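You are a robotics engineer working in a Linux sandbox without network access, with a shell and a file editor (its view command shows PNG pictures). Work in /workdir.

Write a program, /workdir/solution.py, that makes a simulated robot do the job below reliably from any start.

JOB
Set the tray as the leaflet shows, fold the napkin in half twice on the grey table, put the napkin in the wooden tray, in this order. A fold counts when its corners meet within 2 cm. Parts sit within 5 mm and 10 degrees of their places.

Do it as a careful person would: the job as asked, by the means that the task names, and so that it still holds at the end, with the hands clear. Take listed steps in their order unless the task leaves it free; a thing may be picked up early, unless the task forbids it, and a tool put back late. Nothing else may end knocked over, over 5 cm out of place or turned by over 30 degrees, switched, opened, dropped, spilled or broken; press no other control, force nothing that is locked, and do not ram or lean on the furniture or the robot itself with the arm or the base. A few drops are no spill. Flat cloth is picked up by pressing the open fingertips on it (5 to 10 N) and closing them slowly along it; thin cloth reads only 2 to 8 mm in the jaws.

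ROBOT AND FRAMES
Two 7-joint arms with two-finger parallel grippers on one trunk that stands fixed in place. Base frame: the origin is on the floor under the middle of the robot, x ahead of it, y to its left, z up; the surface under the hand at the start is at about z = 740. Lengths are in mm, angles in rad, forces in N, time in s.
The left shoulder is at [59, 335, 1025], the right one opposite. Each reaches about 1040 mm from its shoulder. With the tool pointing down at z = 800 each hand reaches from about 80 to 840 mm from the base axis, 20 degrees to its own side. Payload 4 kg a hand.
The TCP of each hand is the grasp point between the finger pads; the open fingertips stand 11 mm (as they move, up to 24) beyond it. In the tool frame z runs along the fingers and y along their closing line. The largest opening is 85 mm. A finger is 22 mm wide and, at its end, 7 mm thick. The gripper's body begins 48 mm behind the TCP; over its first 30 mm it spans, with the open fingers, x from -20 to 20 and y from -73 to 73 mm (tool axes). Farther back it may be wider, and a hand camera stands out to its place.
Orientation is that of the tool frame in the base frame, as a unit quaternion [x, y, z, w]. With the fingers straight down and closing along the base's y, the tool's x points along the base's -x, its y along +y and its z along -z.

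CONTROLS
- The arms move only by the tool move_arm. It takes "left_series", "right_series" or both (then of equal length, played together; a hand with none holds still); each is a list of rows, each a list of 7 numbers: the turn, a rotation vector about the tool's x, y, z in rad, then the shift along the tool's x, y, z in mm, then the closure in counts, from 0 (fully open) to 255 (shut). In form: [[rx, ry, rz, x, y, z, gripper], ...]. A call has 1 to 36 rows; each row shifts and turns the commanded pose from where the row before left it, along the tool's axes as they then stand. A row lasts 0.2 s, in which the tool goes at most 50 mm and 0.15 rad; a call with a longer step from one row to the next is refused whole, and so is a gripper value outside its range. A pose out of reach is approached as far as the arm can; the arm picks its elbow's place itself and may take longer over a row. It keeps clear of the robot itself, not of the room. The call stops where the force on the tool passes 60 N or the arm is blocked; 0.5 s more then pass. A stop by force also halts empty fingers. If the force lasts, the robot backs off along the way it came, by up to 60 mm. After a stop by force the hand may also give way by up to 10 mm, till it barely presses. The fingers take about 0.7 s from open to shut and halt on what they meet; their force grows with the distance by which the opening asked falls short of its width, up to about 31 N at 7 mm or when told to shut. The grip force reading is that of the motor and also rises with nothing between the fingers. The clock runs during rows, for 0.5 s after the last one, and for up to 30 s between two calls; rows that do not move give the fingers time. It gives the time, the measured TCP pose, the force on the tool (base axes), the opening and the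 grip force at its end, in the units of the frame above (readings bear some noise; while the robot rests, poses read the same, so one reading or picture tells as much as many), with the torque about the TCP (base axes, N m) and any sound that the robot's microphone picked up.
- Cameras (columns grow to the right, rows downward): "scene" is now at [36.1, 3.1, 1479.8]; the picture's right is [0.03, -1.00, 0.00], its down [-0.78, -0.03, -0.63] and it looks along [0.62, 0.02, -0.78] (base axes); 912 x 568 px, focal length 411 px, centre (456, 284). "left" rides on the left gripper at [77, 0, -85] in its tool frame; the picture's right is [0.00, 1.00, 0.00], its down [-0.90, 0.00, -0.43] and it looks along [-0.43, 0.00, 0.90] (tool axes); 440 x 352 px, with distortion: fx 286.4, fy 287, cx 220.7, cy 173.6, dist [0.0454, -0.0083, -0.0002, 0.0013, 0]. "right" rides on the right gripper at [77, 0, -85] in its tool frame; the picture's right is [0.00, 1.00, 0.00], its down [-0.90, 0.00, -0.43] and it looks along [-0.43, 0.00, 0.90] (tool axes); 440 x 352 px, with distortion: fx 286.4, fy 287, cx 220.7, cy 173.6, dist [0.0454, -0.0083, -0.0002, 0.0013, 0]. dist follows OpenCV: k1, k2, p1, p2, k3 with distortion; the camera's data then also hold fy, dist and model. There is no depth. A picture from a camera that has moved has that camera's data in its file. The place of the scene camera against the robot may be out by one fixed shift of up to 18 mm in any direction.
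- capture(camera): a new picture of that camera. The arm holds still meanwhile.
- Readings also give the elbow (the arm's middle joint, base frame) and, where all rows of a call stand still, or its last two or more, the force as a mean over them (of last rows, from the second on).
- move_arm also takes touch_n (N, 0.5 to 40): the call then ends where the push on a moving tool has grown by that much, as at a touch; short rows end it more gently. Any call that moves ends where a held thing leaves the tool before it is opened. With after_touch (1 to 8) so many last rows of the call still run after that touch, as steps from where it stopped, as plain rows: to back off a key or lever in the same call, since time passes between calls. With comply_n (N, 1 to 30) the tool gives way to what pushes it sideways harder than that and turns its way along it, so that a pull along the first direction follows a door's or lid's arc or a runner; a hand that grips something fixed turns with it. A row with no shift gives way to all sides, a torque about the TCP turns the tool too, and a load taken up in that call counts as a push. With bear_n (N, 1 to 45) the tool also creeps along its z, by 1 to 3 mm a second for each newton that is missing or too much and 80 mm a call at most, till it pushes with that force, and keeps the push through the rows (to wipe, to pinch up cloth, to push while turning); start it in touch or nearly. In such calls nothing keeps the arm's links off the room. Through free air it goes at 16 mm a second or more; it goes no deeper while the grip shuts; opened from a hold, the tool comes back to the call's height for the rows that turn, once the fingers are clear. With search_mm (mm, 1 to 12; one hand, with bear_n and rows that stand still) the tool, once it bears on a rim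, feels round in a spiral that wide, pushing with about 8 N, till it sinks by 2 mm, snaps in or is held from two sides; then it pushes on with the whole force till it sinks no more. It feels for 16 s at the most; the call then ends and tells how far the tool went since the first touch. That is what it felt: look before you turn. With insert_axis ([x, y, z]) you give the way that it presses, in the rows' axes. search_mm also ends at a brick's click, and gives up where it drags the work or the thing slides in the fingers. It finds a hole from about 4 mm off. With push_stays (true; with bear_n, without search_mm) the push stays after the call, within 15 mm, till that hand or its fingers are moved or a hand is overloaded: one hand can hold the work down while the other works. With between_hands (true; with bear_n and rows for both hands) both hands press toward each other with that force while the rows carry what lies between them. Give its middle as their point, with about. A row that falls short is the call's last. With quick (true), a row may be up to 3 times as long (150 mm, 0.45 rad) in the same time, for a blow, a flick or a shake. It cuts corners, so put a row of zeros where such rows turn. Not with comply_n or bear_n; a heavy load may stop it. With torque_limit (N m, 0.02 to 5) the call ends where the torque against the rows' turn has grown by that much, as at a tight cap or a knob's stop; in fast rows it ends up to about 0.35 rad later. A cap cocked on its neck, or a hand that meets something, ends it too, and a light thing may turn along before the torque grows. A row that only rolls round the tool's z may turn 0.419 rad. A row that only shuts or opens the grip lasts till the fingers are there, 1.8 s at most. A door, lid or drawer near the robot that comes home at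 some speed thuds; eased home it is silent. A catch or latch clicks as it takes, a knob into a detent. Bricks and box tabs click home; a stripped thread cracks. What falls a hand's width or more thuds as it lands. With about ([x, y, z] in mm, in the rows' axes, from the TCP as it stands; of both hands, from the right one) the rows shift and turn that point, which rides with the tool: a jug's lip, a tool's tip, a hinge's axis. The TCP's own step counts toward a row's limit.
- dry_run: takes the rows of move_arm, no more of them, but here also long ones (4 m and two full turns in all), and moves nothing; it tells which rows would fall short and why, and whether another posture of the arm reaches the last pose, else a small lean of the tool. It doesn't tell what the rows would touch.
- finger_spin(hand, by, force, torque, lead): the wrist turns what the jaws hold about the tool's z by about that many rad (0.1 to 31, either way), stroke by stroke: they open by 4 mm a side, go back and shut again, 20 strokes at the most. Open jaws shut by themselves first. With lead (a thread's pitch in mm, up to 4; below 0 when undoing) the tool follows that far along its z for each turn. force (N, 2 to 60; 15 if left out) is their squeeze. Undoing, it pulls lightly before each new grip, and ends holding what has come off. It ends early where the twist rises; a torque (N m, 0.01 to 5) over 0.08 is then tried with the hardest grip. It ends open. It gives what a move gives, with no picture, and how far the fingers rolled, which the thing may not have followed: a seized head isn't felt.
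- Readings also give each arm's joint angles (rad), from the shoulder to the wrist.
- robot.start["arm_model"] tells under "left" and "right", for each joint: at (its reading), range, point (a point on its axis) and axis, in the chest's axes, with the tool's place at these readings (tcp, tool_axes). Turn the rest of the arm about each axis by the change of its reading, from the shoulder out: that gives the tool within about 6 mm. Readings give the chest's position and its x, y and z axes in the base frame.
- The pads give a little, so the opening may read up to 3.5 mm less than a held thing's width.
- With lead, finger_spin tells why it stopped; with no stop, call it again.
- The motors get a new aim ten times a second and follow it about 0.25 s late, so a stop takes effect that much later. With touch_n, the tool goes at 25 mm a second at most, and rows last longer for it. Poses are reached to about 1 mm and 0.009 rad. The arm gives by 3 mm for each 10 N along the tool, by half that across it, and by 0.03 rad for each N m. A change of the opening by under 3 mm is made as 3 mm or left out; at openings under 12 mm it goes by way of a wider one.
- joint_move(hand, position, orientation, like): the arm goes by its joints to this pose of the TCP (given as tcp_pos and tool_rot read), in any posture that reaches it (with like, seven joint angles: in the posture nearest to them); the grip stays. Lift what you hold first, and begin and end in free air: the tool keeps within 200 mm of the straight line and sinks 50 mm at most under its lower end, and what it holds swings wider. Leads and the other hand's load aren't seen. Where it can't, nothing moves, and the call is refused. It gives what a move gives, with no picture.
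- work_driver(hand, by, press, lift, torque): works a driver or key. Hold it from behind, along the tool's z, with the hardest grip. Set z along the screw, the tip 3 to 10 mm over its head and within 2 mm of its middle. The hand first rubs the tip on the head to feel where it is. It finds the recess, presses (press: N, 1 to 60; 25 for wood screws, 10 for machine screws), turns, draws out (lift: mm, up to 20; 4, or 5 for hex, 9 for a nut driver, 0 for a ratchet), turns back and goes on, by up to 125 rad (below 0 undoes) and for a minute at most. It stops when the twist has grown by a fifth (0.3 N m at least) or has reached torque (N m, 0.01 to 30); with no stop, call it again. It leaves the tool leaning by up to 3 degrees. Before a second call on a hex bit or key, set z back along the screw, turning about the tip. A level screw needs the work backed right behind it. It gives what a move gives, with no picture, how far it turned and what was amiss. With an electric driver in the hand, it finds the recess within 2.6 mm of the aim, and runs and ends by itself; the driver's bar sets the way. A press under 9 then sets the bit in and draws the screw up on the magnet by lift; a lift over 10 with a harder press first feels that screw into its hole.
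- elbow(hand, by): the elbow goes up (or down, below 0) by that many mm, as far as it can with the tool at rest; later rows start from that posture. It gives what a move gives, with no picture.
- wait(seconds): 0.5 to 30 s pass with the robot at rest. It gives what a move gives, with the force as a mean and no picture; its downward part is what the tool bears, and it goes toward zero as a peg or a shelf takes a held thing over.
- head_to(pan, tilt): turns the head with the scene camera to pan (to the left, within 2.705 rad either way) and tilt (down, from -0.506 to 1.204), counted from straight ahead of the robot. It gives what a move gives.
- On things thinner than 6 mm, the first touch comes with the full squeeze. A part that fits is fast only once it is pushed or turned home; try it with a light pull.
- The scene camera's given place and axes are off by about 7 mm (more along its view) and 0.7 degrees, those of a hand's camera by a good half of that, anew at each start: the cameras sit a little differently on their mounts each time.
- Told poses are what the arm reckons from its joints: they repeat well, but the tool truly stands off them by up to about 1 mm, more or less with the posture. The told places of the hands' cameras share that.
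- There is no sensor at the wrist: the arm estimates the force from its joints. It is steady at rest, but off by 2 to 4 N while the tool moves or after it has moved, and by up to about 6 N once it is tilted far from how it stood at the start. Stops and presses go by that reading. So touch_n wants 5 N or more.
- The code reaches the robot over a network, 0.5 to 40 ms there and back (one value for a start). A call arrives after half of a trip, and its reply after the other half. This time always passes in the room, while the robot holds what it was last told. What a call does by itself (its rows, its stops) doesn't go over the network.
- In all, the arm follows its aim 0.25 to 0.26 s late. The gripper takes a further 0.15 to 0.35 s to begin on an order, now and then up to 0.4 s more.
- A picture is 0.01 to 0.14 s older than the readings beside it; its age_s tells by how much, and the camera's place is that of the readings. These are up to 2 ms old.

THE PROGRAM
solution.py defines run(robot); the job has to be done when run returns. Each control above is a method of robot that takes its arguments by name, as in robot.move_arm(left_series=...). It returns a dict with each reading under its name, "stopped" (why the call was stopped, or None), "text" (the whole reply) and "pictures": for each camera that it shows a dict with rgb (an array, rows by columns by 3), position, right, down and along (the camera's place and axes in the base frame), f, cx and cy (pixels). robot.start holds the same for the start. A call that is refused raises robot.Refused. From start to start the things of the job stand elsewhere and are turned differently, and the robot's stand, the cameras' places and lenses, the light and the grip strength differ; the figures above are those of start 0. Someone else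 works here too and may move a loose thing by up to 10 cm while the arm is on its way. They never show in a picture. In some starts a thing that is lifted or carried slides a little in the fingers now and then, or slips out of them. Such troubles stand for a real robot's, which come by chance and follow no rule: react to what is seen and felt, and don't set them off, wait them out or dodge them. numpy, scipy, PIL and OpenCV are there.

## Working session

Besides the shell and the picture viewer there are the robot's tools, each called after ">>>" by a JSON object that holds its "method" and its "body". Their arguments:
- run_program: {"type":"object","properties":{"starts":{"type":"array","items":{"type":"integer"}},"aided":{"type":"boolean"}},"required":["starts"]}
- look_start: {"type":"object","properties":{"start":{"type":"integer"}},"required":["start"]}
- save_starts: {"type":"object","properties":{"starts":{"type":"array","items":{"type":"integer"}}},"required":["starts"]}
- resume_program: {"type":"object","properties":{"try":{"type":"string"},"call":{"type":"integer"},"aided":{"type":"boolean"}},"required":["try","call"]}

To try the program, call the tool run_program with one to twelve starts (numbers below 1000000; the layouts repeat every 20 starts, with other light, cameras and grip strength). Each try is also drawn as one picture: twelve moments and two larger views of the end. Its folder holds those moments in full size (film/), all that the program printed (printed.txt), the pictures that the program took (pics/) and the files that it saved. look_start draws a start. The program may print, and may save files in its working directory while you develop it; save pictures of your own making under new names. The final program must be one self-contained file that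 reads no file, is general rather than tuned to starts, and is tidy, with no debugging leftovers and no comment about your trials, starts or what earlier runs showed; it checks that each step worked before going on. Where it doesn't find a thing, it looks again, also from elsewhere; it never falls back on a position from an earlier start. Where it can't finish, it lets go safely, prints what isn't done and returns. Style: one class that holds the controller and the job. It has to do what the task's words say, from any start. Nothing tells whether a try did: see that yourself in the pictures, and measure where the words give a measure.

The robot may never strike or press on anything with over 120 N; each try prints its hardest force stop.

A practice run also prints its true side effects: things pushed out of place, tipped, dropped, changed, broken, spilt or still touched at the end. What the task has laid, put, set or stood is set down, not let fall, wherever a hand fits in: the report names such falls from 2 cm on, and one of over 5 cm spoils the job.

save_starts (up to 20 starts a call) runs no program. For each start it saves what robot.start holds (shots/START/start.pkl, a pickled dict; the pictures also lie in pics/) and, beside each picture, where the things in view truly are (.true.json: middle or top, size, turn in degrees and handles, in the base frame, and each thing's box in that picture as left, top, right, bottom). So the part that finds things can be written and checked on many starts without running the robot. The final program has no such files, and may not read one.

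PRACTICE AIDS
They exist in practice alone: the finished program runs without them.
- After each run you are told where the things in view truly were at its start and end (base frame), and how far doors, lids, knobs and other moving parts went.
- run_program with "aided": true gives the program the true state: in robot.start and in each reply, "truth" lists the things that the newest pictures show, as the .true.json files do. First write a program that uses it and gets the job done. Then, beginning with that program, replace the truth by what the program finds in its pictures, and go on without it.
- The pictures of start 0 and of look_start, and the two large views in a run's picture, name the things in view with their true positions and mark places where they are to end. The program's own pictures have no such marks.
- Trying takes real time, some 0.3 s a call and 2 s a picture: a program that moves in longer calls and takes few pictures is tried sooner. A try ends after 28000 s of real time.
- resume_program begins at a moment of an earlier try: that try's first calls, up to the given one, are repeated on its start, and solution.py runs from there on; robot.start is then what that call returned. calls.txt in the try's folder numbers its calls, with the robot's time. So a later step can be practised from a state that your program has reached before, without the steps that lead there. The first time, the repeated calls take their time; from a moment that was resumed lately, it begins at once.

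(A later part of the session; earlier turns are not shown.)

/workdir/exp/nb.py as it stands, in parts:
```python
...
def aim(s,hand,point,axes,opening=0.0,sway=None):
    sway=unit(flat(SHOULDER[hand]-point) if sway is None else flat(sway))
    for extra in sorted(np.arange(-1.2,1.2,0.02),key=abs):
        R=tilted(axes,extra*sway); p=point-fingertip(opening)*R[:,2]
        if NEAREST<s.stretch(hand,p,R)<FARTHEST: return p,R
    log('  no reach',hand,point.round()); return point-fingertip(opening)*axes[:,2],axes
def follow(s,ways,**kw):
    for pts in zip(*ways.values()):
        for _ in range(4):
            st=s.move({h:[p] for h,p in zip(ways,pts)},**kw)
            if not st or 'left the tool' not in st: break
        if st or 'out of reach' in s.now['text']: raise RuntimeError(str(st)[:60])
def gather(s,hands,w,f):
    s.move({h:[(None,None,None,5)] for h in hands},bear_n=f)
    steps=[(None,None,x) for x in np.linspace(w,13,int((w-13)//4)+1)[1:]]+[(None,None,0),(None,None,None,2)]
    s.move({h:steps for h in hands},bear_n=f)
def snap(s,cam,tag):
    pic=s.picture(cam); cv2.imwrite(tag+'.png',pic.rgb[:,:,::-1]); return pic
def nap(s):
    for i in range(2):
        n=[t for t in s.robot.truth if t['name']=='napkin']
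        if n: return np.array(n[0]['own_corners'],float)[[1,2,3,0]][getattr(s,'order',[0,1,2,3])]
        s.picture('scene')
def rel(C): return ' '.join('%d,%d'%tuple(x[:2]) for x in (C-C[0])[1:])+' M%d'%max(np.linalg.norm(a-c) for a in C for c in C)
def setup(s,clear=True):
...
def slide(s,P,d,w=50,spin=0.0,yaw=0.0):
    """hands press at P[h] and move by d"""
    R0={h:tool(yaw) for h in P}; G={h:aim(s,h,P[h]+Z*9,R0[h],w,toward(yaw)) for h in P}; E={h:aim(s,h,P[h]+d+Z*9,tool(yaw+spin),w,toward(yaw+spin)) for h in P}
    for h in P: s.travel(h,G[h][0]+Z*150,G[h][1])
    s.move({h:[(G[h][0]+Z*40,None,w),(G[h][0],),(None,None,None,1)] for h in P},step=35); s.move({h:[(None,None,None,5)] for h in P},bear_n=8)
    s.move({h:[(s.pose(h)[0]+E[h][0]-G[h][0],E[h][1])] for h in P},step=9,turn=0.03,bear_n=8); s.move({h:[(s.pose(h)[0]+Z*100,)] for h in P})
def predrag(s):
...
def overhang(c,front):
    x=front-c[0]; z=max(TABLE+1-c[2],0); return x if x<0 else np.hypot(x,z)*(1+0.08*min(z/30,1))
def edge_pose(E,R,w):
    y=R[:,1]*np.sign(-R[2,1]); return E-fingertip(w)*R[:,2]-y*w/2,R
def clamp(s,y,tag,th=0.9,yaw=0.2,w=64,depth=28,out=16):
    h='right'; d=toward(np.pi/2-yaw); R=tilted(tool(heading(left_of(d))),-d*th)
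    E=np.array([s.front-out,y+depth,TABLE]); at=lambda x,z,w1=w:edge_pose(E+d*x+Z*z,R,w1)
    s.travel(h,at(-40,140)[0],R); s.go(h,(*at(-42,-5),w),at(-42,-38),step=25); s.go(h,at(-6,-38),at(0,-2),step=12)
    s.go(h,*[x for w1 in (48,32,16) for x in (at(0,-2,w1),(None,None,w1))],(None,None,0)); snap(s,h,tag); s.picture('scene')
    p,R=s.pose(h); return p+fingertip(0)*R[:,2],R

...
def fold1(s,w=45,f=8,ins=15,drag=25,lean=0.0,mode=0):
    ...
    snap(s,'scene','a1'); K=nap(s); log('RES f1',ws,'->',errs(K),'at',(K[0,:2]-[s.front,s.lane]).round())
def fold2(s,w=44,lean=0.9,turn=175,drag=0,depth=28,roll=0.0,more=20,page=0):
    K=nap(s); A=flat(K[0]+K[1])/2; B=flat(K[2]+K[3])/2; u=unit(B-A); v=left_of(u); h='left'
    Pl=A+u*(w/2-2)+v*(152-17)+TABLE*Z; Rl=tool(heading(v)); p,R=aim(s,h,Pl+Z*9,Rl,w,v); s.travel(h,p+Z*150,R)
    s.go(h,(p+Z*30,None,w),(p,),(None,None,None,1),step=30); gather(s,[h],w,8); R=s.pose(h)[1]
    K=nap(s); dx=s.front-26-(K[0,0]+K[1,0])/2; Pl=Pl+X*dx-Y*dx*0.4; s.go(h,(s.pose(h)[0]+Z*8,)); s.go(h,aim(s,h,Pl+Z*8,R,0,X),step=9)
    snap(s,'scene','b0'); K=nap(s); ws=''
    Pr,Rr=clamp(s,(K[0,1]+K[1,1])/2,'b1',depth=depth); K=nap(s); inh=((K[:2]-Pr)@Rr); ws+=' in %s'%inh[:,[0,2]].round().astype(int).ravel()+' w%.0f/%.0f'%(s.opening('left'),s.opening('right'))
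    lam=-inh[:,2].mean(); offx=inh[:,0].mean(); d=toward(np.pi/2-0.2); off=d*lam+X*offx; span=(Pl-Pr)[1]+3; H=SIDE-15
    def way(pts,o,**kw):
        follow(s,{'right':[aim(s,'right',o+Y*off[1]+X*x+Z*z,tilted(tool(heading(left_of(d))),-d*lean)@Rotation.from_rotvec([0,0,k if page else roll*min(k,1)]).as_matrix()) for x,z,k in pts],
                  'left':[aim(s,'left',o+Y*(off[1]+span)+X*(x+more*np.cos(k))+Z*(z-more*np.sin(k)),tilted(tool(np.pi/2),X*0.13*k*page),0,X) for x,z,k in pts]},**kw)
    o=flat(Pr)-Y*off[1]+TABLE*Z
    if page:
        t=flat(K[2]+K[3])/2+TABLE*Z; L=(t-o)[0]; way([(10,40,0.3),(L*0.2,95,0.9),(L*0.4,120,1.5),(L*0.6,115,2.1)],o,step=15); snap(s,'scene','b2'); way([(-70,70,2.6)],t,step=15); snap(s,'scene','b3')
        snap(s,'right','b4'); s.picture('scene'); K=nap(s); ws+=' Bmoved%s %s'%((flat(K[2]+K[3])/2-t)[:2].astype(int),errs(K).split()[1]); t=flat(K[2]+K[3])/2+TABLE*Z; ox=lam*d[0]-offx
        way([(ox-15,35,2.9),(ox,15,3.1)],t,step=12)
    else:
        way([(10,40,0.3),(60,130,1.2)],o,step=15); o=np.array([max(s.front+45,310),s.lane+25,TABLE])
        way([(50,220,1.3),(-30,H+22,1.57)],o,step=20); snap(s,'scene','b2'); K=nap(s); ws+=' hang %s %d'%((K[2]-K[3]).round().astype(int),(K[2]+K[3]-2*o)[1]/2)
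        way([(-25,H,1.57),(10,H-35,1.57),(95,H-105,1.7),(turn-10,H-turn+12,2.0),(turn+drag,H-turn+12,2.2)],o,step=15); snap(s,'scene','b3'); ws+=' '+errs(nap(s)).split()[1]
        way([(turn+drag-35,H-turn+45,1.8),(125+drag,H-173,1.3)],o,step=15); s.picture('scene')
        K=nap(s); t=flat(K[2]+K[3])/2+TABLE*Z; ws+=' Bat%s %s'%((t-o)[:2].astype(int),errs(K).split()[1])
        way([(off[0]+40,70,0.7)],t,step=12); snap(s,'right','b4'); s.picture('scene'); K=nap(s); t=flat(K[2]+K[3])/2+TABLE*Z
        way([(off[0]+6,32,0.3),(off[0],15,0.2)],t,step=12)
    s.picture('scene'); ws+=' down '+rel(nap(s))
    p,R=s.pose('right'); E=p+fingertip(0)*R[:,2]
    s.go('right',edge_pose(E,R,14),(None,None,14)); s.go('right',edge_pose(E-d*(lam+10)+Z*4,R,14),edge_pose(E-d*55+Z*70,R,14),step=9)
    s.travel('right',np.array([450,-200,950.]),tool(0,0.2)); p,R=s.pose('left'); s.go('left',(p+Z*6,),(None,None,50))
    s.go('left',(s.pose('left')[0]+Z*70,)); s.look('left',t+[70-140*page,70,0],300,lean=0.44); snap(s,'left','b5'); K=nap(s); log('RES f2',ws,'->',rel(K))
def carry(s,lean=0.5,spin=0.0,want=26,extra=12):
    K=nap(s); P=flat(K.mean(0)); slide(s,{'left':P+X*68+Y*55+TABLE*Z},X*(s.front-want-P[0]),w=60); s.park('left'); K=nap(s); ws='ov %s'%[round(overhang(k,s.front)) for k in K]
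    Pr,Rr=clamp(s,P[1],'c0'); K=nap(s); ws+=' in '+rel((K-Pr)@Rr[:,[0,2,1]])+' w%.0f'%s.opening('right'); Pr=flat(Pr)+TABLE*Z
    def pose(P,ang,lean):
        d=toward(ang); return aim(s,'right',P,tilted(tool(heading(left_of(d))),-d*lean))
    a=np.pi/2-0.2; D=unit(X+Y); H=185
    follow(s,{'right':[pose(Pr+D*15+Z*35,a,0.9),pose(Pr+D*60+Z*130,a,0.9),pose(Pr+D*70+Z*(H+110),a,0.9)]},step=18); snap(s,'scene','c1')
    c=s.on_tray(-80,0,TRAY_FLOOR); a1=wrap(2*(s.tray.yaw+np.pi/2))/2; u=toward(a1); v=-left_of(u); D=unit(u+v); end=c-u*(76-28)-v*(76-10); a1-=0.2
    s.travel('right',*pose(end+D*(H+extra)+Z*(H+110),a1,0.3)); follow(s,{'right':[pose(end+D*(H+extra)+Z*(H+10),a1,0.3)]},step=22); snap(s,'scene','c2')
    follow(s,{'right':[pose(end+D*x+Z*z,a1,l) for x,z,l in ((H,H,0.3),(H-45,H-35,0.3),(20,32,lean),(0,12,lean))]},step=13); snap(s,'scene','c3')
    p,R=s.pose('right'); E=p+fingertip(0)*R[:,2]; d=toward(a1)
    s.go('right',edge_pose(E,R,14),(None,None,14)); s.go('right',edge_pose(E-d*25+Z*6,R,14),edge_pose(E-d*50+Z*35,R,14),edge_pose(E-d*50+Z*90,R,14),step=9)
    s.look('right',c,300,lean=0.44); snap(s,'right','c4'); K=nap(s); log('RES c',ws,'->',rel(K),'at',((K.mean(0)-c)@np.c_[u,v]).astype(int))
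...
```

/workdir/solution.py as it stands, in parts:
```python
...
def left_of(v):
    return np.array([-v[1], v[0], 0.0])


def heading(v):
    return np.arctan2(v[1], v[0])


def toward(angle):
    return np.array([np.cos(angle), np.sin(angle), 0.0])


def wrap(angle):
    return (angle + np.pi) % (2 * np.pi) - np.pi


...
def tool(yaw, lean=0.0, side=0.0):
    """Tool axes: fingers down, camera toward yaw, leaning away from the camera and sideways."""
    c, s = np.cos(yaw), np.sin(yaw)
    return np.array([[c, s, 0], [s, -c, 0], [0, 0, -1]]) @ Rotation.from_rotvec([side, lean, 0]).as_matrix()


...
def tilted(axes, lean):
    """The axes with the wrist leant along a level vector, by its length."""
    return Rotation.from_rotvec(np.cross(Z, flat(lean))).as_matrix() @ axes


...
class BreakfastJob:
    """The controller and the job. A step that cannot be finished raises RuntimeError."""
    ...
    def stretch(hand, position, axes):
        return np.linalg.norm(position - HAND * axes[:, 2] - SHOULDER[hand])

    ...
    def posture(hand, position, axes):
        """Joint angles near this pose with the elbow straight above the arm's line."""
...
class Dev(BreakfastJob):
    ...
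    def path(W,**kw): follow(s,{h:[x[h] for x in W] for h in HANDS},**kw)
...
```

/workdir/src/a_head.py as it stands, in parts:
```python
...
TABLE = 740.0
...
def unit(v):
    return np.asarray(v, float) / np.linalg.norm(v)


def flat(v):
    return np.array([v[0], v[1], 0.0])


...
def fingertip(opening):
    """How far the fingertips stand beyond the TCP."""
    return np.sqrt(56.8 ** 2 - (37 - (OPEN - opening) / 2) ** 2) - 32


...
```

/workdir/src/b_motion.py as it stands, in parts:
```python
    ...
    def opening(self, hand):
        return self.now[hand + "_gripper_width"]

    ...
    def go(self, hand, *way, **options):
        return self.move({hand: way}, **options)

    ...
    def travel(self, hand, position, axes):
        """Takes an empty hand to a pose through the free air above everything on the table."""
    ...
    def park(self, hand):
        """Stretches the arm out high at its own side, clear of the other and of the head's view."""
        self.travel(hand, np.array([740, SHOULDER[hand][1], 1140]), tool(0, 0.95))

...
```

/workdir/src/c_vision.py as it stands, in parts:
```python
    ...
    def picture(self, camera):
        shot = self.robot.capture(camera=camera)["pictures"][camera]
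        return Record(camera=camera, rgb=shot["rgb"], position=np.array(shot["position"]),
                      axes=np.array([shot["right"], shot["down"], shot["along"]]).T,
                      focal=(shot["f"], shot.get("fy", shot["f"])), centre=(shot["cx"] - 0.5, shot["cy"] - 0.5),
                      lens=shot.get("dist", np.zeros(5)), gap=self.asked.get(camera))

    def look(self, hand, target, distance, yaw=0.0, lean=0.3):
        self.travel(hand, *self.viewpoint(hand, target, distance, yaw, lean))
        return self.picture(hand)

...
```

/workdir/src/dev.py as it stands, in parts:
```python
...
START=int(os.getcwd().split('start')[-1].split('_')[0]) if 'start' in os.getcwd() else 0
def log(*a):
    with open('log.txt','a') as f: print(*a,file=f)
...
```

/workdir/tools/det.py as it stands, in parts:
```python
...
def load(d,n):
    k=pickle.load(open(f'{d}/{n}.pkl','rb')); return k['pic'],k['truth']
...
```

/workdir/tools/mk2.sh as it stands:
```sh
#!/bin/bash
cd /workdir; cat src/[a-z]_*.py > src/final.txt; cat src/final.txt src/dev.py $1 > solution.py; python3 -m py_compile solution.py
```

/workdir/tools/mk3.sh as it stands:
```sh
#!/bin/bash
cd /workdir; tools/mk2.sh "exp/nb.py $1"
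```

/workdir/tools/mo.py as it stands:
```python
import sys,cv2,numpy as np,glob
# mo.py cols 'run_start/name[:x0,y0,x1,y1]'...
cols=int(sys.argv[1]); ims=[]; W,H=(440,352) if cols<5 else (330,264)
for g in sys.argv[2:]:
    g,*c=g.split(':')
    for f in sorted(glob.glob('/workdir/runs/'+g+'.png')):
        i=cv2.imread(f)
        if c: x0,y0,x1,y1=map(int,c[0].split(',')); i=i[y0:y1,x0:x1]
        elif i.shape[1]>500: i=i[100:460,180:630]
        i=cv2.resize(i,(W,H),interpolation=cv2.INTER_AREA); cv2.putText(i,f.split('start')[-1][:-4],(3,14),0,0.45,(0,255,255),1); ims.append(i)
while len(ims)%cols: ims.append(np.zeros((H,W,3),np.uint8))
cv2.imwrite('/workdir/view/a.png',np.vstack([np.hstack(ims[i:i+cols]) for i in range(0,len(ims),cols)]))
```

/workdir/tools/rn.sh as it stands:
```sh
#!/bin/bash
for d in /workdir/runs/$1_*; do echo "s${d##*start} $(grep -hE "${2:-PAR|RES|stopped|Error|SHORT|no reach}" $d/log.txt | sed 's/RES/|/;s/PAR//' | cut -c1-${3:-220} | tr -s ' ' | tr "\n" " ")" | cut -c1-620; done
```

View /workdir/view/a.png

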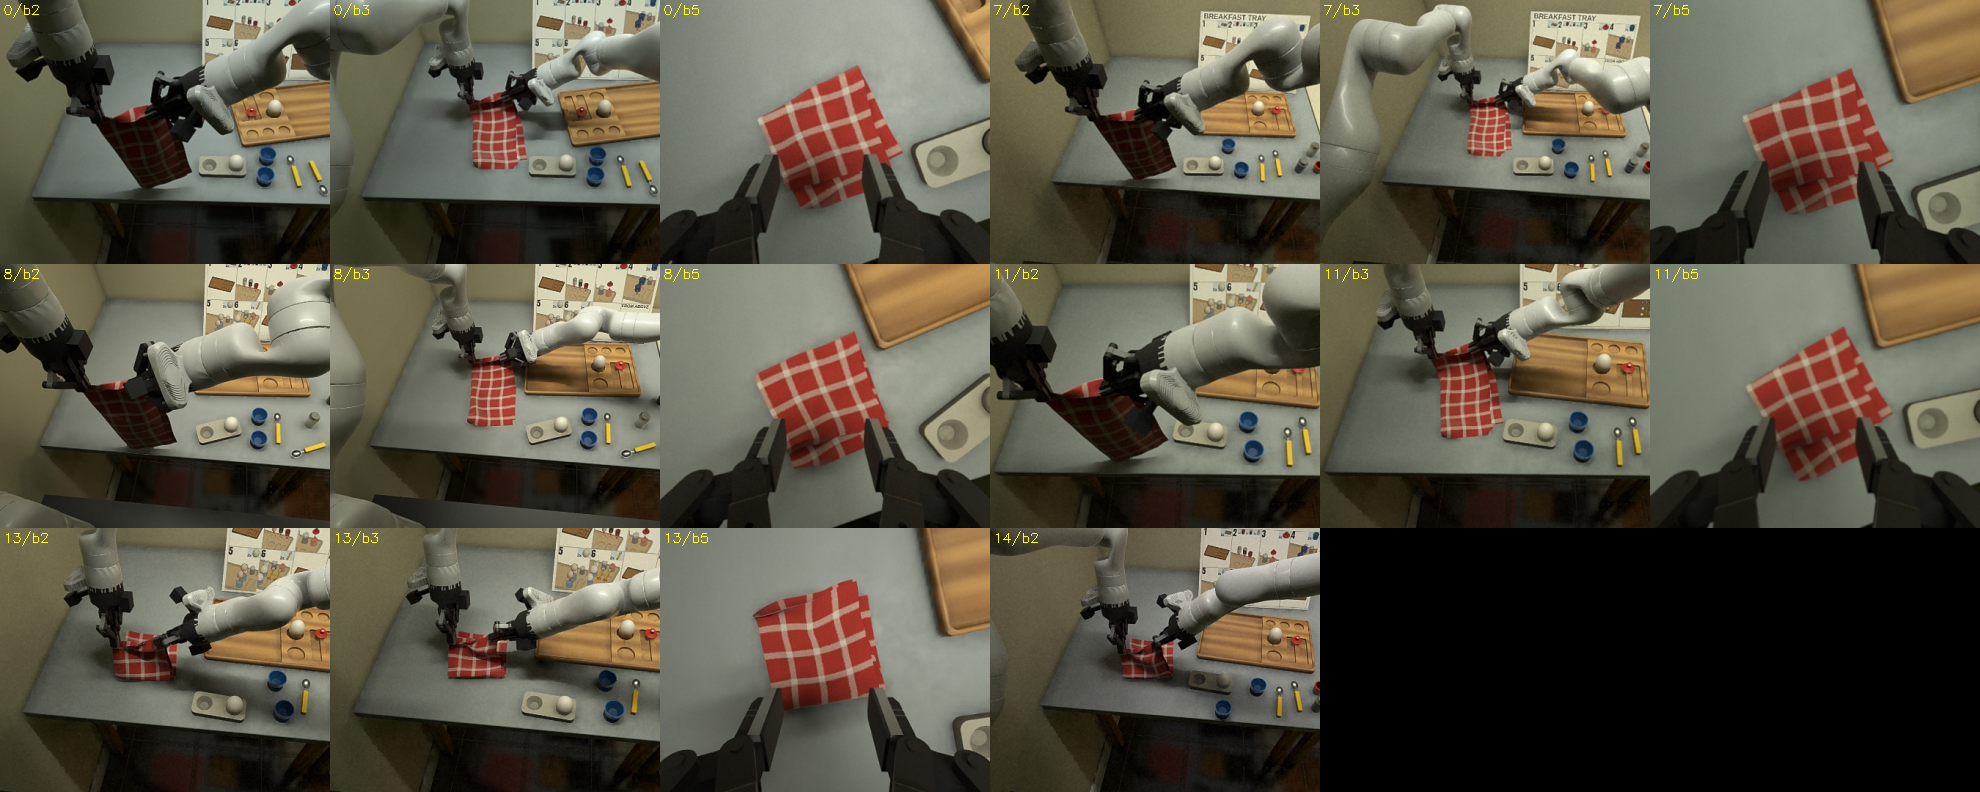

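```bash
cd /workdir && python3 - <<'E'
import sys,pickle,glob; sys.path.insert(0,'/workdir')
from solution import *
st=pickle.load(open(glob.glob('shots/*/start.pkl')[0],'rb')); print([np.round(j['range'],2).tolist() for j in (st['arm_model']['right']['joints'] if 'joints' in st['arm_model']['right'] else [])])
def q(P,R):
    a=BreakfastJob.posture('right',P,R)
    if a[5]>0: a[4]=wrap(a[4]+np.pi); a[5]*=-1; a[6]=wrap(a[6]+np.pi)
    return np.r_[a[4:].round(1),round(BreakfastJob.stretch('right',P,R))]
def R_(yaw,lean,k): d=toward(np.pi/2-yaw); return tilted(tool(heading(left_of(d))),-d*lean)@Rotation.from_rotvec([0,0,k]).as_matrix()
for front,y in ((252,160),(402,130),(402,200)):
    print(front,y,'clamp',q(np.array([front-16,y,745]),R_(0.2,0.9,0)))
    for yaw,lean,k in ((0.2,0.9,3.1),(0.2,0.7,3.1),(-0.2,0.9,3.1),(-0.2,0.9,2.6),(0,1.0,2.7),(-0.2,0.7,2.7)):
        print('   ',yaw,lean,k,q(np.array([front+270,y,760]),R_(yaw,lean,k)),q(np.array([front+200,y,830]),R_(yaw,lean,k-0.5)))
E
grep -n "joint" runs/040_start14/calls.txt | tail -2 | cut -c1-300; sed -n 55,57p runs/040_start14/calls.txt | cut -c1-300; python3 tools/mo.py 3 040_start13/b4 040_start13/b5:80,60,330,280 040_start13/b1
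```

```text
[]
252 160 clamp [ 2.00e-01 -1.10e+00  1.60e+00  3.01e+02]
    0.2 0.9 3.1 [  1.2  -0.7  -2.  494. ] [  1.1  -0.6  -1.5 431. ]
    0.2 0.7 3.1 [ 1.6e+00 -5.0e-01 -2.5e+00  5.2e+02] [ 1.60e+00 -4.00e-01 -2.00e+00  4.65e+02]
    -0.2 0.9 3.1 [  1.8  -0.9  -2.4 577. ] [  1.8  -0.9  -1.8 511. ]
    -0.2 0.9 2.6 [  1.8  -0.9  -1.9 577. ] [  1.8  -0.9  -1.3 511. ]
    0 1.0 2.7 [  1.4  -0.9  -1.7 528. ] [  1.3  -0.8  -1.1 459. ]
    -0.2 0.7 2.7 [  2.1  -0.8  -2.3 586. ] [  2.1  -0.7  -1.8 528. ]
402 130 clamp [  0.7  -0.9   1.6 371. ]
    0.2 0.9 3.1 [  1.8  -0.7  -2.6 613. ] [  1.6  -0.7  -2.  545. ]
    0.2 0.7 3.1 [  2.2  -0.7  -3.  634. ] [  2.1  -0.6  -2.5 573. ]
    -0.2 0.9 3.1 [  2.2  -1.2  -2.8 703. ] [  2.1  -1.1  -2.2 633. ]
    -0.2 0.9 2.6 [  2.2  -1.2  -2.3 703. ] [  2.1  -1.1  -1.7 633. ]
    0 1.0 2.7 [  1.9  -1.   -2.2 654. ] [  1.8  -0.9  -1.5 581. ]
    -0.2 0.7 2.7 [  2.4  -1.2  -2.6 707. ] [  2.3  -1.   -2.  643. ]
402 200 clamp [  0.6  -0.8   1.4 417. ]
    0.2 0.9 3.1 [  1.8  -0.7  -2.8 643. ] [  1.7  -0.6  -2.1 578. ]
    0.2 0.7 3.1 [  2.3  -0.7   3.  667. ] [ 2.20e+00 -6.00e-01 -2.70e+00  6.09e+02]
    -0.2 0.9 3.1 [  2.2  -1.2  -3.  729. ] [  2.1  -1.1  -2.3 662. ]
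    -0.2 0.9 2.6 [  2.2  -1.2  -2.5 729. ] [  2.1  -1.1  -1.8 662. ]
    0 1.0 2.7 [  1.9  -0.9  -2.3 679. ] [  1.8  -0.9  -1.7 609. ]
    -0.2 0.7 2.7 [  2.4  -1.3  -2.8 736. ] [  2.4  -1.1  -2.2 676. ]
45:45 118.8 s joint_move
59:59 142.7 s joint_move
55 134.6 s capture
56 135.8 s move_arm
57 138.6 s head_to
```

View /workdir/view/a.png

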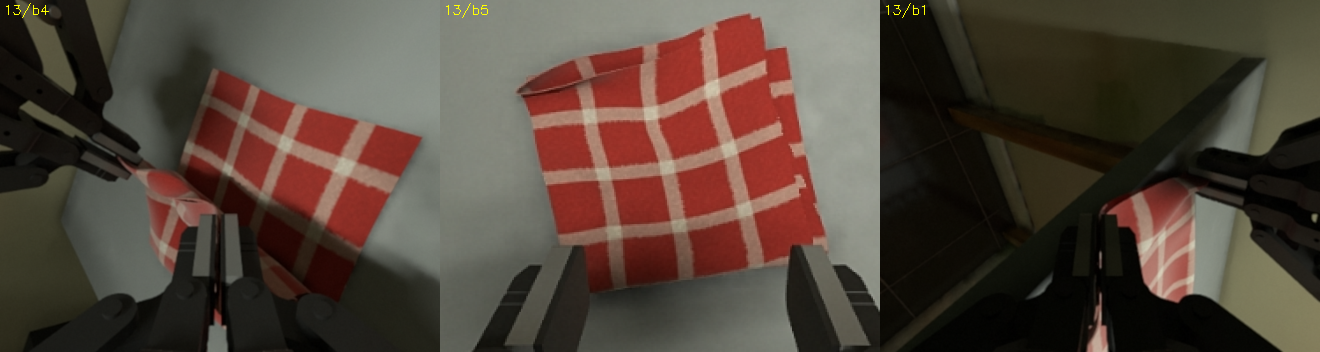

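```bash
cd /workdir && grep -h refused runs/040_start{0,7}/log.txt | cut -c1-200 | head -4; python3 - <<'E'
src=open('exp/nb.py').read()
i=src.index("def fold2("); j=src.index("def carry(")
src=src[:i]+'''def fold2(s,w=44,yaw=0.2,roll=2.7,more=20,mode='drop',depth=28,back=20,tilt=0.4):
    K=nap(s); A=flat(K[0]+K[1])/2; B=flat(K[2]+K[3])/2; u=unit(B-A); v=left_of(u); h='left'
    Pl=A+u*(w/2-2)+v*(152-17)+TABLE*Z; Rl=tool(heading(v)); p,R=aim(s,h,Pl+Z*9,Rl,w,v); s.travel(h,p+Z*150,R)
    s.go(h,(p+Z*30,None,w),(p,),(None,None,None,1),step=30); gather(s,[h],w,8); R=s.pose(h)[1]
    K=nap(s); dx=s.front-26-(K[0,0]+K[1,0])/2; Pl=Pl+X*dx-Y*dx*0.4; s.go(h,(s.pose(h)[0]+Z*8,)); s.go(h,aim(s,h,Pl+Z*8,R,0,X),step=9)
    snap(s,'scene','b0'); K=nap(s)
    Pr,Rr=clamp(s,(K[0,1]+K[1,1])/2,'b1',depth=depth); K=nap(s); inh=((K[:2]-Pr)@Rr); ws='in %s'%inh[:,[0,2]].round().astype(int).ravel()+' w%.0f/%.0f'%(s.opening('left'),s.opening('right'))
    lam=-inh[:,2].mean(); offx=inh[:,0].mean(); off=toward(np.pi/2-0.2)*lam+X*offx; span=(Pl-Pr)[1]+3
    def way(pts,o,**kw):
        def axes(k): d=toward(np.pi/2-0.2-(yaw-0.2)*k/np.pi); return tilted(tool(heading(left_of(d))),-d*0.9)@Rotation.from_rotvec([0,0,k*roll/np.pi]).as_matrix()
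        follow(s,{'right':[aim(s,'right',o+Y*off[1]+X*x+Z*z,axes(k)) for x,z,k in pts],
                  'left':[aim(s,'left',o+Y*(off[1]+span)+X*(x+more*np.cos(k))+Z*(z-(more+0)*np.sin(k)-5*(k>3)),tilted(tool(np.pi/2),X*tilt*k/np.pi),0,X) for x,z,k in pts]},**kw)
    o=flat(Pr)-Y*off[1]+TABLE*Z; t=flat(K[2]+K[3])/2+TABLE*Z; L=(t-o)[0]
    way([(10,40,0.3),(L*0.2,100,0.9),(L*0.4,125,1.5),(L*0.6,115,2.1)],o,step=15); way([(-75,75,2.6)],t,step=15)
    snap(s,'right','b4'); s.picture('scene'); K=nap(s); t=flat(K[2]+K[3])/2+TABLE*Z-Y*8
    way([(-back-15,35,2.9),(-back,15,3.14)],t,step=12); s.picture('scene'); d=toward(np.pi/2-yaw)
    def right():
        p,R=s.pose('right'); E=p+fingertip(0)*R[:,2]
        s.go('right',edge_pose(E,R,14),(None,None,14)); s.go('right',edge_pose(E-d*(lam+10)+Z*4,R,14),edge_pose(E-d*55+Z*70,R,14),step=9)
    def left():
        p,R=s.pose('left')
        if mode=='drop': s.go('left',(p+Z*6,),(None,None,50))
        if mode=='high': s.go('left',(p+Z*25-X*5,),(None,None,60),(None,None,None,3))
        if 'brush' in mode: s.go('left',(p+Z*6,),(None,None,24)); s.go('left',(p+X*60+Z*2,),step=8)
        s.go('left',(s.pose('left')[0]+Z*70,))
    if mode[-1]=='1': left(); right()
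    else: right(); left()
    s.travel('right',np.array([450,-200,950.]),tool(0,0.2))
    s.look('left',t+[-70,80,0],260,lean=0.44); snap(s,'left','b5'); K=nap(s); log('RES f2',ws,'->',rel(K),'A-B',((K[0]+K[1]-K[2]-K[3])[:2]/2).round())
def spin(s,w=80,want=26):
    K=nap(s); P=flat(K.mean(0)); c=P+[-76,76,TABLE]; g=np.array([s.front-want+76,s.lane+126,TABLE]); h='left'
    W=[aim(s,h,c+(g-c)*t+toward(0.8-np.pi/2*t+np.pi/2)*12+Z*9,tool(0.8-np.pi/2*t),w) for t in np.linspace(0,1,6)]
    s.travel(h,W[0][0]+Z*150,W[0][1]); s.go(h,(W[0][0]+Z*40,None,w),(W[0][0],),(None,None,None,1),step=35); s.go(h,(None,None,None,5),bear_n=8)
    dz=Z*(s.pose(h)[0]-W[0][0])[2]; s.go(h,*[(p+dz,R) for p,R in W[1:]],step=9,turn=0.06,bear_n=8); s.go(h,(s.pose(h)[0]+Z*100,)); s.park(h); snap(s,'scene','b6')
'''+src[j:]
a=src.index("    K=nap(s); P=flat(K.mean(0)); slide(s,{'left':P+X*68"); b=src.index("\n",a)
src=src[:a]+"    spin(s); K=nap(s); P=flat(K.mean(0)); ws='ov %s'%[round(overhang(k,s.front)) for k in K]+rel(K).split()[-1]"+src[b:]
src=src.replace("s.travel('right',*pose(end+D*(H+extra)+Z*(H+110),a1,0.3)); follow","log('RES q',np.round(s.now['right_joint angles'][4:],1)); s.travel('right',*pose(end+D*(H+extra)+Z*(H+110),a1,0.3)); log('RES q',np.round(s.now['right_joint angles'][4:],1)); follow")
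open('exp/nb.py','w').write(src)
E
cat > exp/n1.py <<'E'
S={0:dict(mode='brush'),4:dict(mode='brush1',yaw=0.0),7:dict(mode='high',yaw=0.0,roll=2.8),8:dict(mode='brush1',w=36,more=15),11:dict(mode='brush',tilt=0.0,roll=3.0),12:dict(mode='drop',more=10,tilt=0.7),13:dict(mode='brush',tilt=0.7,more=30),14:dict(mode='high1',w=36)}
def main(s):
    W=S[START%20]; log('PAR',*W.values())
    setup(s); predrag(s); fold1(s); fold2(s,**W); carry(s)
E
sed -i "s/if mode=='high'/if 'high' in mode/" exp/nb.py; tools/mk3.sh exp/n1.py
```

```text
  refused joint_move it found no way there; nothing moved
  refused joint_move it found no way there; nothing moved
  refused joint_move it found no way there; nothing moved
  refused joint_move it found no way there; nothing moved
```

```bash
cd /workdir && python3 - <<'E'
src=open('exp/nb.py').read()
src=src.replace("s.travel('right',*pose(end+D*(H+extra)+Z*(H+110),a1,0.3)); log('RES q',np.round(s.now['right_joint angles'][4:],1)); follow(s,{'right':[","s.travel('right',*pose(np.array([s.front+100,s.lane,TABLE+H+110]),a1,0.3)); log('RES q',np.round(s.now['right_joint angles'][4:],1)); follow(s,{'right':[pose(end+D*(H+extra)+Z*(H+100),a1,0.3),")
open('exp/nb.py','w').write(src)
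E
tools/mk3.sh exp/n1.py
```

```text
(no output)
```

>>> {"method": "run_program", "body": {"starts": [0,4,7,8,11,12,13,14], "aided": true}}

```text
start 0: the program ran to its end; ended at 176 s after 77 calls; force stops 0; side effects: none; picture: runs/041_start0/film.png
truly, at the start (base frame, mm): breakfast tray middle [717.0, -252.0, 751.0], turned 100.0 degrees; egg cup middle [463.0, -140.0, 758.0], turned 90.0 degrees; boiled egg middle [499.0, 12.0, 772.0], turned 90.0 degrees; egg cup middle [531.0, -153.0, 758.0], turned 90.0 degrees; boiled egg middle [499.0, -62.0, 772.0], turned 90.0 degrees; egg spoon middle [493.0, -227.0, 748.0], turned -84.0 degrees; egg spoon middle [472.0, -289.0, 748.0], turned 102.0 degrees; salt pot middle [469.0, -373.0, 768.0], turned -24.0 degrees; pepper pot middle [415.0, -359.0, 768.0], turned 13.0 degrees; mustard pot middle [536.0, -370.0, 757.0], turned -4.0 degrees; mustard lid middle [480.0, 159.0, 754.0], turned 70.0 degrees; napkin middle [710.0, 268.0, 740.0], its own corners [[528.0, 395.0, 741.0], [582.0, 97.0, 741.0], [882.0, 146.0, 741.0], [827.0, 444.0, 741.0]], 100% lying open; grey table top [747.0, 34.0, 740.0], turned 90.0 degrees; wooden tray top [731.0, -330.0, 748.0], turned 100.0 degrees; pulp holder middle [499.0, -25.0, 749.0], turned 90.0 degrees
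truly, at the end (base frame, mm): napkin middle [605.0, 182.0, 744.0], its own corners [[684.0, 130.0, 742.0], [671.0, 96.0, 741.0], [690.0, 116.0, 741.0], [669.0, 119.0, 741.0]], 29% lying open

start 4: the program ran to its end; ended at 181 s after 80 calls; force stops 0; side effects: none; picture: runs/041_start4/film.png
truly, at the start (base frame, mm): breakfast tray middle [572.0, -165.0, 751.0], turned -84.0 degrees; egg cup middle [310.0, -127.0, 758.0], turned 23.0 degrees; boiled egg middle [369.0, 46.0, 772.0], turned 89.0 degrees; egg cup middle [399.0, -145.0, 758.0], turned 91.0 degrees; boiled egg middle [289.0, 62.0, 768.0], turned -154.0 degrees; egg spoon middle [369.0, -223.0, 748.0], turned -90.0 degrees; egg spoon middle [355.0, -280.0, 748.0], turned -89.0 degrees; salt pot middle [351.0, -337.0, 768.0], turned 45.0 degrees; pepper pot middle [273.0, -414.0, 768.0], turned 68.0 degrees; mustard pot middle [371.0, -397.0, 757.0], turned 17.0 degrees; mustard lid middle [305.0, 192.0, 754.0], turned 4.0 degrees; napkin middle [570.0, 256.0, 740.0], its own corners [[405.0, 405.0, 741.0], [421.0, 103.0, 741.0], [725.0, 113.0, 741.0], [709.0, 415.0, 741.0]], 100% lying open; grey table top [597.0, 34.0, 740.0], turned 90.0 degrees; wooden tray top [564.0, -86.0, 748.0], turned -84.0 degrees; pulp holder middle [368.0, 9.0, 749.0], turned 89.0 degrees; breakfast leaflet middle [828.0, -180.0, 873.0], turned -91.0 degrees
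truly, at the end (base frame, mm): breakfast tray middle [572.0, -165.0, 751.0], turned -84.0 degrees; napkin middle [456.0, 224.0, 744.0], its own corners [[524.0, 143.0, 741.0], [520.0, 145.0, 741.0], [530.0, 155.0, 741.0], [526.0, 160.0, 741.0]], 27% lying open

start 7: the program ran to its end; ended at 178 s after 75 calls; force stops 0; side effects: none; picture: runs/041_start7/film.png
truly, at the start (base frame, mm): breakfast tray middle [738.0, -137.0, 751.0], turned -88.0 degrees; egg cup middle [564.0, -81.0, 758.0], turned 61.0 degrees; boiled egg middle [480.0, 39.0, 772.0], turned 93.0 degrees; egg cup middle [471.0, -121.0, 758.0], turned 69.0 degrees; boiled egg middle [484.0, -35.0, 772.0], turned 93.0 degrees; egg spoon middle [493.0, -193.0, 748.0], turned -94.0 degrees; egg spoon middle [516.0, -247.0, 748.0], turned -89.0 degrees; salt pot middle [565.0, -369.0, 768.0], turned -133.0 degrees; pepper pot middle [497.0, -316.0, 768.0], turned 82.0 degrees; mustard pot middle [500.0, -376.0, 757.0], turned -2.0 degrees; mustard lid middle [459.0, 127.0, 754.0], turned -15.0 degrees; napkin middle [716.0, 256.0, 740.0], its own corners [[586.0, 436.0, 741.0], [538.0, 137.0, 741.0], [838.0, 84.0, 741.0], [885.0, 382.0, 741.0]], 100% lying open; grey table top [747.0, 34.0, 740.0], turned 90.0 degrees; wooden tray top [736.0, -57.0, 748.0], turned -88.0 degrees; pulp holder middle [482.0, 2.0, 749.0], turned 93.0 degrees
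truly, at the end (base frame, mm): breakfast tray middle [738.0, -137.0, 751.0], turned -88.0 degrees; napkin middle [605.0, 209.0, 744.0], its own corners [[678.0, 141.0, 743.0], [679.0, 145.0, 743.0], [680.0, 136.0, 742.0], [676.0, 142.0, 741.0]], 27% lying open

start 8: the program ran to its end; ended at 159 s after 76 calls; force stops 0; side effects: none; picture: runs/041_start8/film.png
truly, at the start (base frame, mm): breakfast tray middle [635.0, -83.0, 751.0], turned -87.0 degrees; egg cup middle [359.0, -103.0, 758.0], turned 90.0 degrees; boiled egg middle [372.0, 47.0, 772.0], turned 110.0 degrees; egg cup middle [437.0, -108.0, 758.0], turned 85.0 degrees; boiled egg middle [397.0, -23.0, 772.0], turned 110.0 degrees; egg spoon middle [410.0, -165.0, 748.0], turned -93.0 degrees; egg spoon middle [346.0, -247.0, 748.0], turned 22.0 degrees; salt pot middle [433.0, -264.0, 768.0], turned 97.0 degrees; pepper pot middle [520.0, -342.0, 768.0], turned -120.0 degrees; mustard pot middle [360.0, -338.0, 757.0], turned -166.0 degrees; mustard lid middle [342.0, 256.0, 754.0], turned -36.0 degrees; napkin middle [562.0, 340.0, 740.0], its own corners [[389.0, 479.0, 741.0], [422.0, 179.0, 741.0], [725.0, 207.0, 741.0], [691.0, 507.0, 741.0]], 100% lying open; grey table top [647.0, 84.0, 740.0], turned 90.0 degrees; wooden tray top [630.0, -3.0, 748.0], turned -87.0 degrees; pulp holder middle [385.0, 12.0, 749.0], turned 110.0 degrees; breakfast leaflet middle [876.0, -116.0, 873.0], turned -90.0 degrees
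truly, at the end (base frame, mm): breakfast tray middle [635.0, -83.0, 751.0], turned -87.0 degrees; napkin middle [504.0, 232.0, 745.0], its own corners [[566.0, 149.0, 741.0], [583.0, 162.0, 741.0], [572.0, 163.0, 741.0], [579.0, 169.0, 741.0]], 28% lying open

start 11: the program ran to its end; ended at 170 s after 77 calls; force stops 0; side effects: none; picture: runs/041_start11/film.png
truly, at the start (base frame, mm): breakfast tray middle [612.0, -140.0, 751.0], turned -97.0 degrees; egg cup middle [347.0, -126.0, 758.0], turned 89.0 degrees; boiled egg middle [404.0, 36.0, 772.0], turned 81.0 degrees; egg cup middle [426.0, -120.0, 758.0], turned 74.0 degrees; boiled egg middle [392.0, -37.0, 772.0], turned 81.0 degrees; egg spoon middle [368.0, -216.0, 748.0], turned -96.0 degrees; egg spoon middle [399.0, -262.0, 748.0], turned -92.0 degrees; salt pot middle [415.0, -378.0, 768.0], turned -39.0 degrees; pepper pot middle [329.0, -402.0, 768.0], turned 175.0 degrees; mustard pot middle [341.0, -324.0, 757.0], turned -32.0 degrees; mustard lid middle [350.0, 147.0, 754.0], turned -135.0 degrees; napkin middle [577.0, 242.0, 740.0], its own corners [[417.0, 396.0, 741.0], [424.0, 94.0, 741.0], [727.0, 94.0, 741.0], [721.0, 397.0, 741.0]], 100% lying open; grey table top [647.0, 34.0, 740.0], turned 90.0 degrees; wooden tray top [621.0, -60.0, 748.0], turned -97.0 degrees; pulp holder middle [398.0, 0.0, 749.0], turned 81.0 degrees; breakfast leaflet middle [870.0, -178.0, 873.0], turned -90.0 degrees
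truly, at the end (base frame, mm): breakfast tray middle [612.0, -140.0, 751.0], turned -97.0 degrees; napkin middle [512.0, 210.0, 744.0], its own corners [[586.0, 135.0, 742.0], [586.0, 145.0, 742.0], [582.0, 135.0, 742.0], [577.0, 140.0, 741.0]], 27% lying open

start 12: the program ran to its end; ended at 170 s after 75 calls; force stops 0; side effects: none; picture: runs/041_start12/film.png
truly, at the start (base frame, mm): breakfast tray middle [616.0, -148.0, 751.0], turned -91.0 degrees; egg cup middle [341.0, -107.0, 758.0], turned 84.0 degrees; boiled egg middle [366.0, 189.0, 768.0], turned 38.0 degrees; egg cup middle [444.0, -159.0, 758.0], turned 91.0 degrees; boiled egg middle [440.0, -83.0, 772.0], turned 96.0 degrees; egg spoon middle [404.0, -214.0, 748.0], turned -88.0 degrees; egg spoon middle [410.0, -295.0, 748.0], turned -116.0 degrees; salt pot middle [348.0, -380.0, 768.0], turned -77.0 degrees; pepper pot middle [404.0, -379.0, 768.0], turned -15.0 degrees; mustard pot middle [536.0, -391.0, 757.0], turned 106.0 degrees; mustard lid middle [374.0, 94.0, 754.0], turned 9.0 degrees; napkin middle [592.0, 283.0, 740.0], its own corners [[413.0, 415.0, 741.0], [460.0, 116.0, 741.0], [761.0, 157.0, 741.0], [714.0, 456.0, 741.0]], 100% lying open; grey table top [647.0, 34.0, 740.0], turned 90.0 degrees; wooden tray top [618.0, -68.0, 748.0], turned -91.0 degrees; pulp holder middle [436.0, -46.0, 749.0], turned 96.0 degrees; breakfast leaflet middle [883.0, -157.0, 873.0], turned -90.0 degrees
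truly, at the end (base frame, mm): breakfast tray middle [616.0, -148.0, 751.0], turned -91.0 degrees; mustard lid middle [349.0, 17.0, 754.0], turned 11.0 degrees; napkin middle [505.0, 178.0, 744.0], its own corners [[577.0, 106.0, 743.0], [575.0, 106.0, 742.0], [576.0, 105.0, 741.0], [569.0, 105.0, 741.0]], 26% lying open

start 13: the program ran to its end; ended at 171 s after 78 calls; force stops 0; side effects: none; picture: runs/041_start13/film.png
truly, at the start (base frame, mm): breakfast tray middle [659.0, -137.0, 751.0], turned -92.0 degrees; egg cup middle [403.0, -153.0, 758.0], turned 93.0 degrees; boiled egg middle [409.0, 40.0, 772.0], turned 85.0 degrees; egg cup middle [490.0, -140.0, 758.0], turned 89.0 degrees; boiled egg middle [403.0, -33.0, 772.0], turned 85.0 degrees; egg spoon middle [460.0, -214.0, 748.0], turned -100.0 degrees; egg spoon middle [458.0, -293.0, 748.0], turned -97.0 degrees; salt pot middle [453.0, -369.0, 768.0], turned -73.0 degrees; pepper pot middle [386.0, -405.0, 768.0], turned -19.0 degrees; mustard pot middle [603.0, -385.0, 757.0], turned -42.0 degrees; mustard lid middle [401.0, 203.0, 754.0], turned -108.0 degrees; napkin middle [605.0, 246.0, 740.0], its own corners [[455.0, 410.0, 741.0], [442.0, 108.0, 741.0], [745.0, 89.0, 741.0], [758.0, 391.0, 741.0]], 100% lying open; grey table top [697.0, 34.0, 740.0], turned 90.0 degrees; wooden tray top [661.0, -57.0, 748.0], turned -92.0 degrees; pulp holder middle [406.0, 3.0, 749.0], turned 85.0 degrees
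truly, at the end (base frame, mm): breakfast tray middle [659.0, -137.0, 751.0], turned -92.0 degrees; napkin middle [553.0, 208.0, 744.0], its own corners [[627.0, 140.0, 743.0], [628.0, 146.0, 743.0], [634.0, 141.0, 742.0], [630.0, 146.0, 741.0]], 27% lying open

start 14: the program ran to its end; ended at 171 s after 76 calls; force stops 0; side effects: none; picture: runs/041_start14/film.png
truly, at the start (base frame, mm): breakfast tray middle [710.0, -151.0, 751.0], turned -94.0 degrees; egg cup middle [421.0, -44.0, 758.0], turned 157.0 degrees; boiled egg middle [521.0, 31.0, 772.0], turned 84.0 degrees; egg cup middle [506.0, -146.0, 758.0], turned 106.0 degrees; boiled egg middle [513.0, -42.0, 772.0], turned 84.0 degrees; egg spoon middle [471.0, -210.0, 748.0], turned -97.0 degrees; egg spoon middle [495.0, -265.0, 748.0], turned -88.0 degrees; salt pot middle [434.0, -386.0, 768.0], turned 130.0 degrees; pepper pot middle [460.0, -316.0, 768.0], turned 122.0 degrees; mustard pot middle [519.0, -330.0, 757.0], turned 90.0 degrees; mustard lid middle [477.0, 215.0, 754.0], turned -40.0 degrees; napkin middle [686.0, 256.0, 740.0], its own corners [[531.0, 415.0, 741.0], [528.0, 112.0, 741.0], [832.0, 104.0, 741.0], [835.0, 406.0, 741.0]], 100% lying open; grey table top [747.0, 34.0, 740.0], turned 90.0 degrees; wooden tray top [716.0, -71.0, 748.0], turned -94.0 degrees; pulp holder middle [517.0, -5.0, 749.0], turned 84.0 degrees
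truly, at the end (base frame, mm): breakfast tray middle [710.0, -151.0, 751.0], turned -94.0 degrees; napkin middle [606.0, 196.0, 744.0], its own corners [[675.0, 120.0, 742.0], [670.0, 121.0, 742.0], [684.0, 127.0, 742.0], [679.0, 132.0, 741.0]], 27% lying open
```

```bash
cd /workdir && tools/rn.sh 041 "PAR|RES f2|RES c|RES q|stopped|Error|SHORT|no reach|refused"; python3 tools/mo.py 6 '041_start*/b5:70,30,370,270' '041_start*/c4:70,30,370,270'
```

```text
s0  brush  [63] SHORT ['left (row 4: joint 4 at its end (1 is at the shoulder); short by 4.0 mm and 0.0 ']  [64] SHORT ['left (row 3: joint 4, 6 at its end (1 is at the shoulder); short by 24.0 mm and ']  [65] SHORT ['right(row 1: joint 5, 7 at its end (1 is at the shoulder); short by 27.0 mm and '] | f2 in [ 18 -12 -14 -48] w4/2 -> -13,-34 6,-14 -15,-11 M36 A-B [-2. -4.] TypeError: 'float' object is not callable 
s11  brush 0.0 3.0 | f2 in [ 5 -35 1 -32] w4/2 -> 0,10 -4,0 -9,5 M10 A-B [6. 2.] TypeError: 'float' object is not callable 
s12  drop 10 0.7  [66] SHORT ['left (row 2: joint 6 at its end (1 is at the shoulder); short by 21.0 mm and 0.0'] | f2 in [ 6 -33 -2 -34] w5/2 -> -2,0 -1,-1 -8,-1 M8 A-B [4. 1.] TypeError: 'float' object is not callable 
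s13  brush 0.7 30  [64] SHORT ['left (row 5: joint 6 at its end (1 is at the shoulder); short by 10.0 mm and 0.0']  [65] SHORT ['left (row 2: joint 6 at its end (1 is at the shoulder); short by 12.0 mm and 0.0']  [68] SHORT ['left (row 2: joint 6 at its end (1 is at the shoulder); short by 29.0 mm and 0.0'] | f2 in [ 5 -34 3 -32] w5/2 -> 1,6 7,1 3,6 M7 A-B [-4. -0.] TypeError: 'float' object is not callable 
s14  high1 36  [64] SHORT ['right(row 9: joint 5, 7 at its end (1 is at the shoulder); short by 10.0 mm and ']  [65] SHORT ['right(row 1: joint 5, 7 at its end (1 is at the shoulder); short by 12.0 mm and '] | f2 in [ 5 -34 0 -35] w2/2 -> -5,1 9,7 4,12 M15 A-B [-9. -9.] TypeError: 'float' object is not callable 
s4  brush1 0.0 | f2 in [ 6 -34 1 -33] w5/2 -> -4,2 6,12 2,17 M17 A-B [ -6. -14.] TypeError: 'float' object is not callable 
s7  high 0.0 2.8  [64] SHORT ['right(row 2: joint 5, 7 at its end (1 is at the shoulder); short by 26.0 mm and '] | f2 in [ 6 -33 1 -34] w4/2 -> 1,4 2,-5 -2,1 M9 A-B [0. 4.] TypeError: 'float' object is not callable 
s8  brush1 36 15 | f2 in [ -2 -40 4 -25] w2/2 -> 17,13 6,14 13,20 M23 A-B [ -1. -10.] TypeError: 'float' object is not callable 
```

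View /workdir/view/a.png

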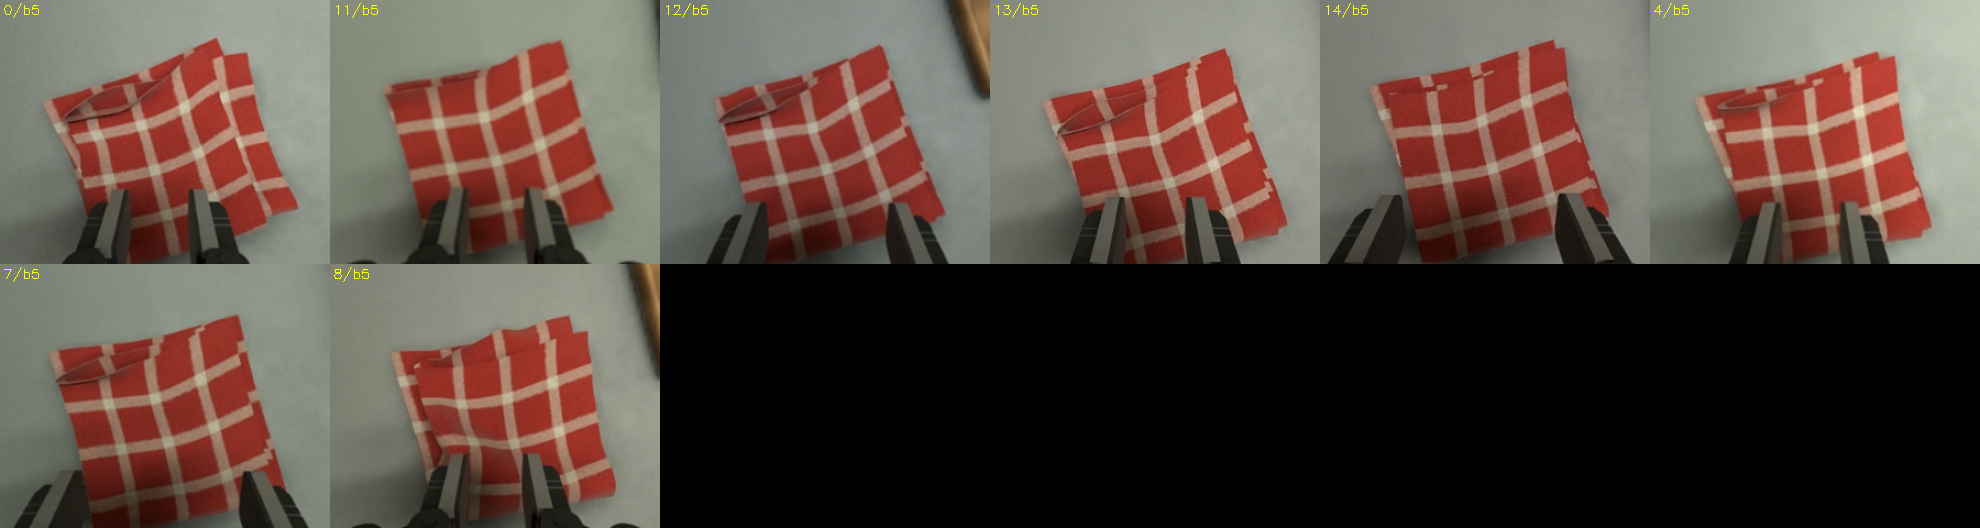

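```bash
cd /workdir && tools/rn.sh 041 "RES f1"; python3 - <<'E'
import pickle,glob,numpy as np
st=pickle.load(open(glob.glob('shots/*/start.pkl')[0],'rb')); m=st['arm_model']['right']; print(type(m), list(m)[:8] if isinstance(m,dict) else len(m))
for k,v in m.items():
    if isinstance(v,list) and isinstance(v[0],dict): print([j['range'] for j in v])
    elif 'range' in k: print(v)
E
python3 tools/mo.py 4 '041_start0/a[01]:230,200,530,440' '041_start8/a1:230,200,530,440' '041_start8/b0:230,200,530,440'
```

```text
s0 | f1 w2/2 -> A21,-33 B21,-4 at [-3. 39.] 
s11 | f1 w2/2 -> A8,-1 B5,-5 at [-2. 24.] 
s12 | f1 w2/2 -> A8,-2 B8,0 at [ 1. 23.] 
s13 | f1 w2/2 -> A6,2 B4,-6 at [-1. 21.] 
s14 | f1 w2/2 -> A7,-1 B5,-6 at [ 0. 23.] 
s4 | f1 w2/2 -> A7,0 B5,-5 at [32. 24.] 
s7 | f1 w2/2 -> A6,1 B4,-5 at [ 0. 21.] 
s8 | f1 w2/2 -> A8,1 B5,-5 at [ 7. 23.] 
<class 'dict'> ['at', 'range', 'point', 'axis', 'slides', 'tcp', 'tool_axes']
[[-3.05433, 3.05433], [-2.19911, 2.19911], [-3.05433, 3.05433], [0.03491, 2.53073], [-3.05433, 3.05433], [-2.04204, 2.04204], [-3.05433, 3.05433]]
```

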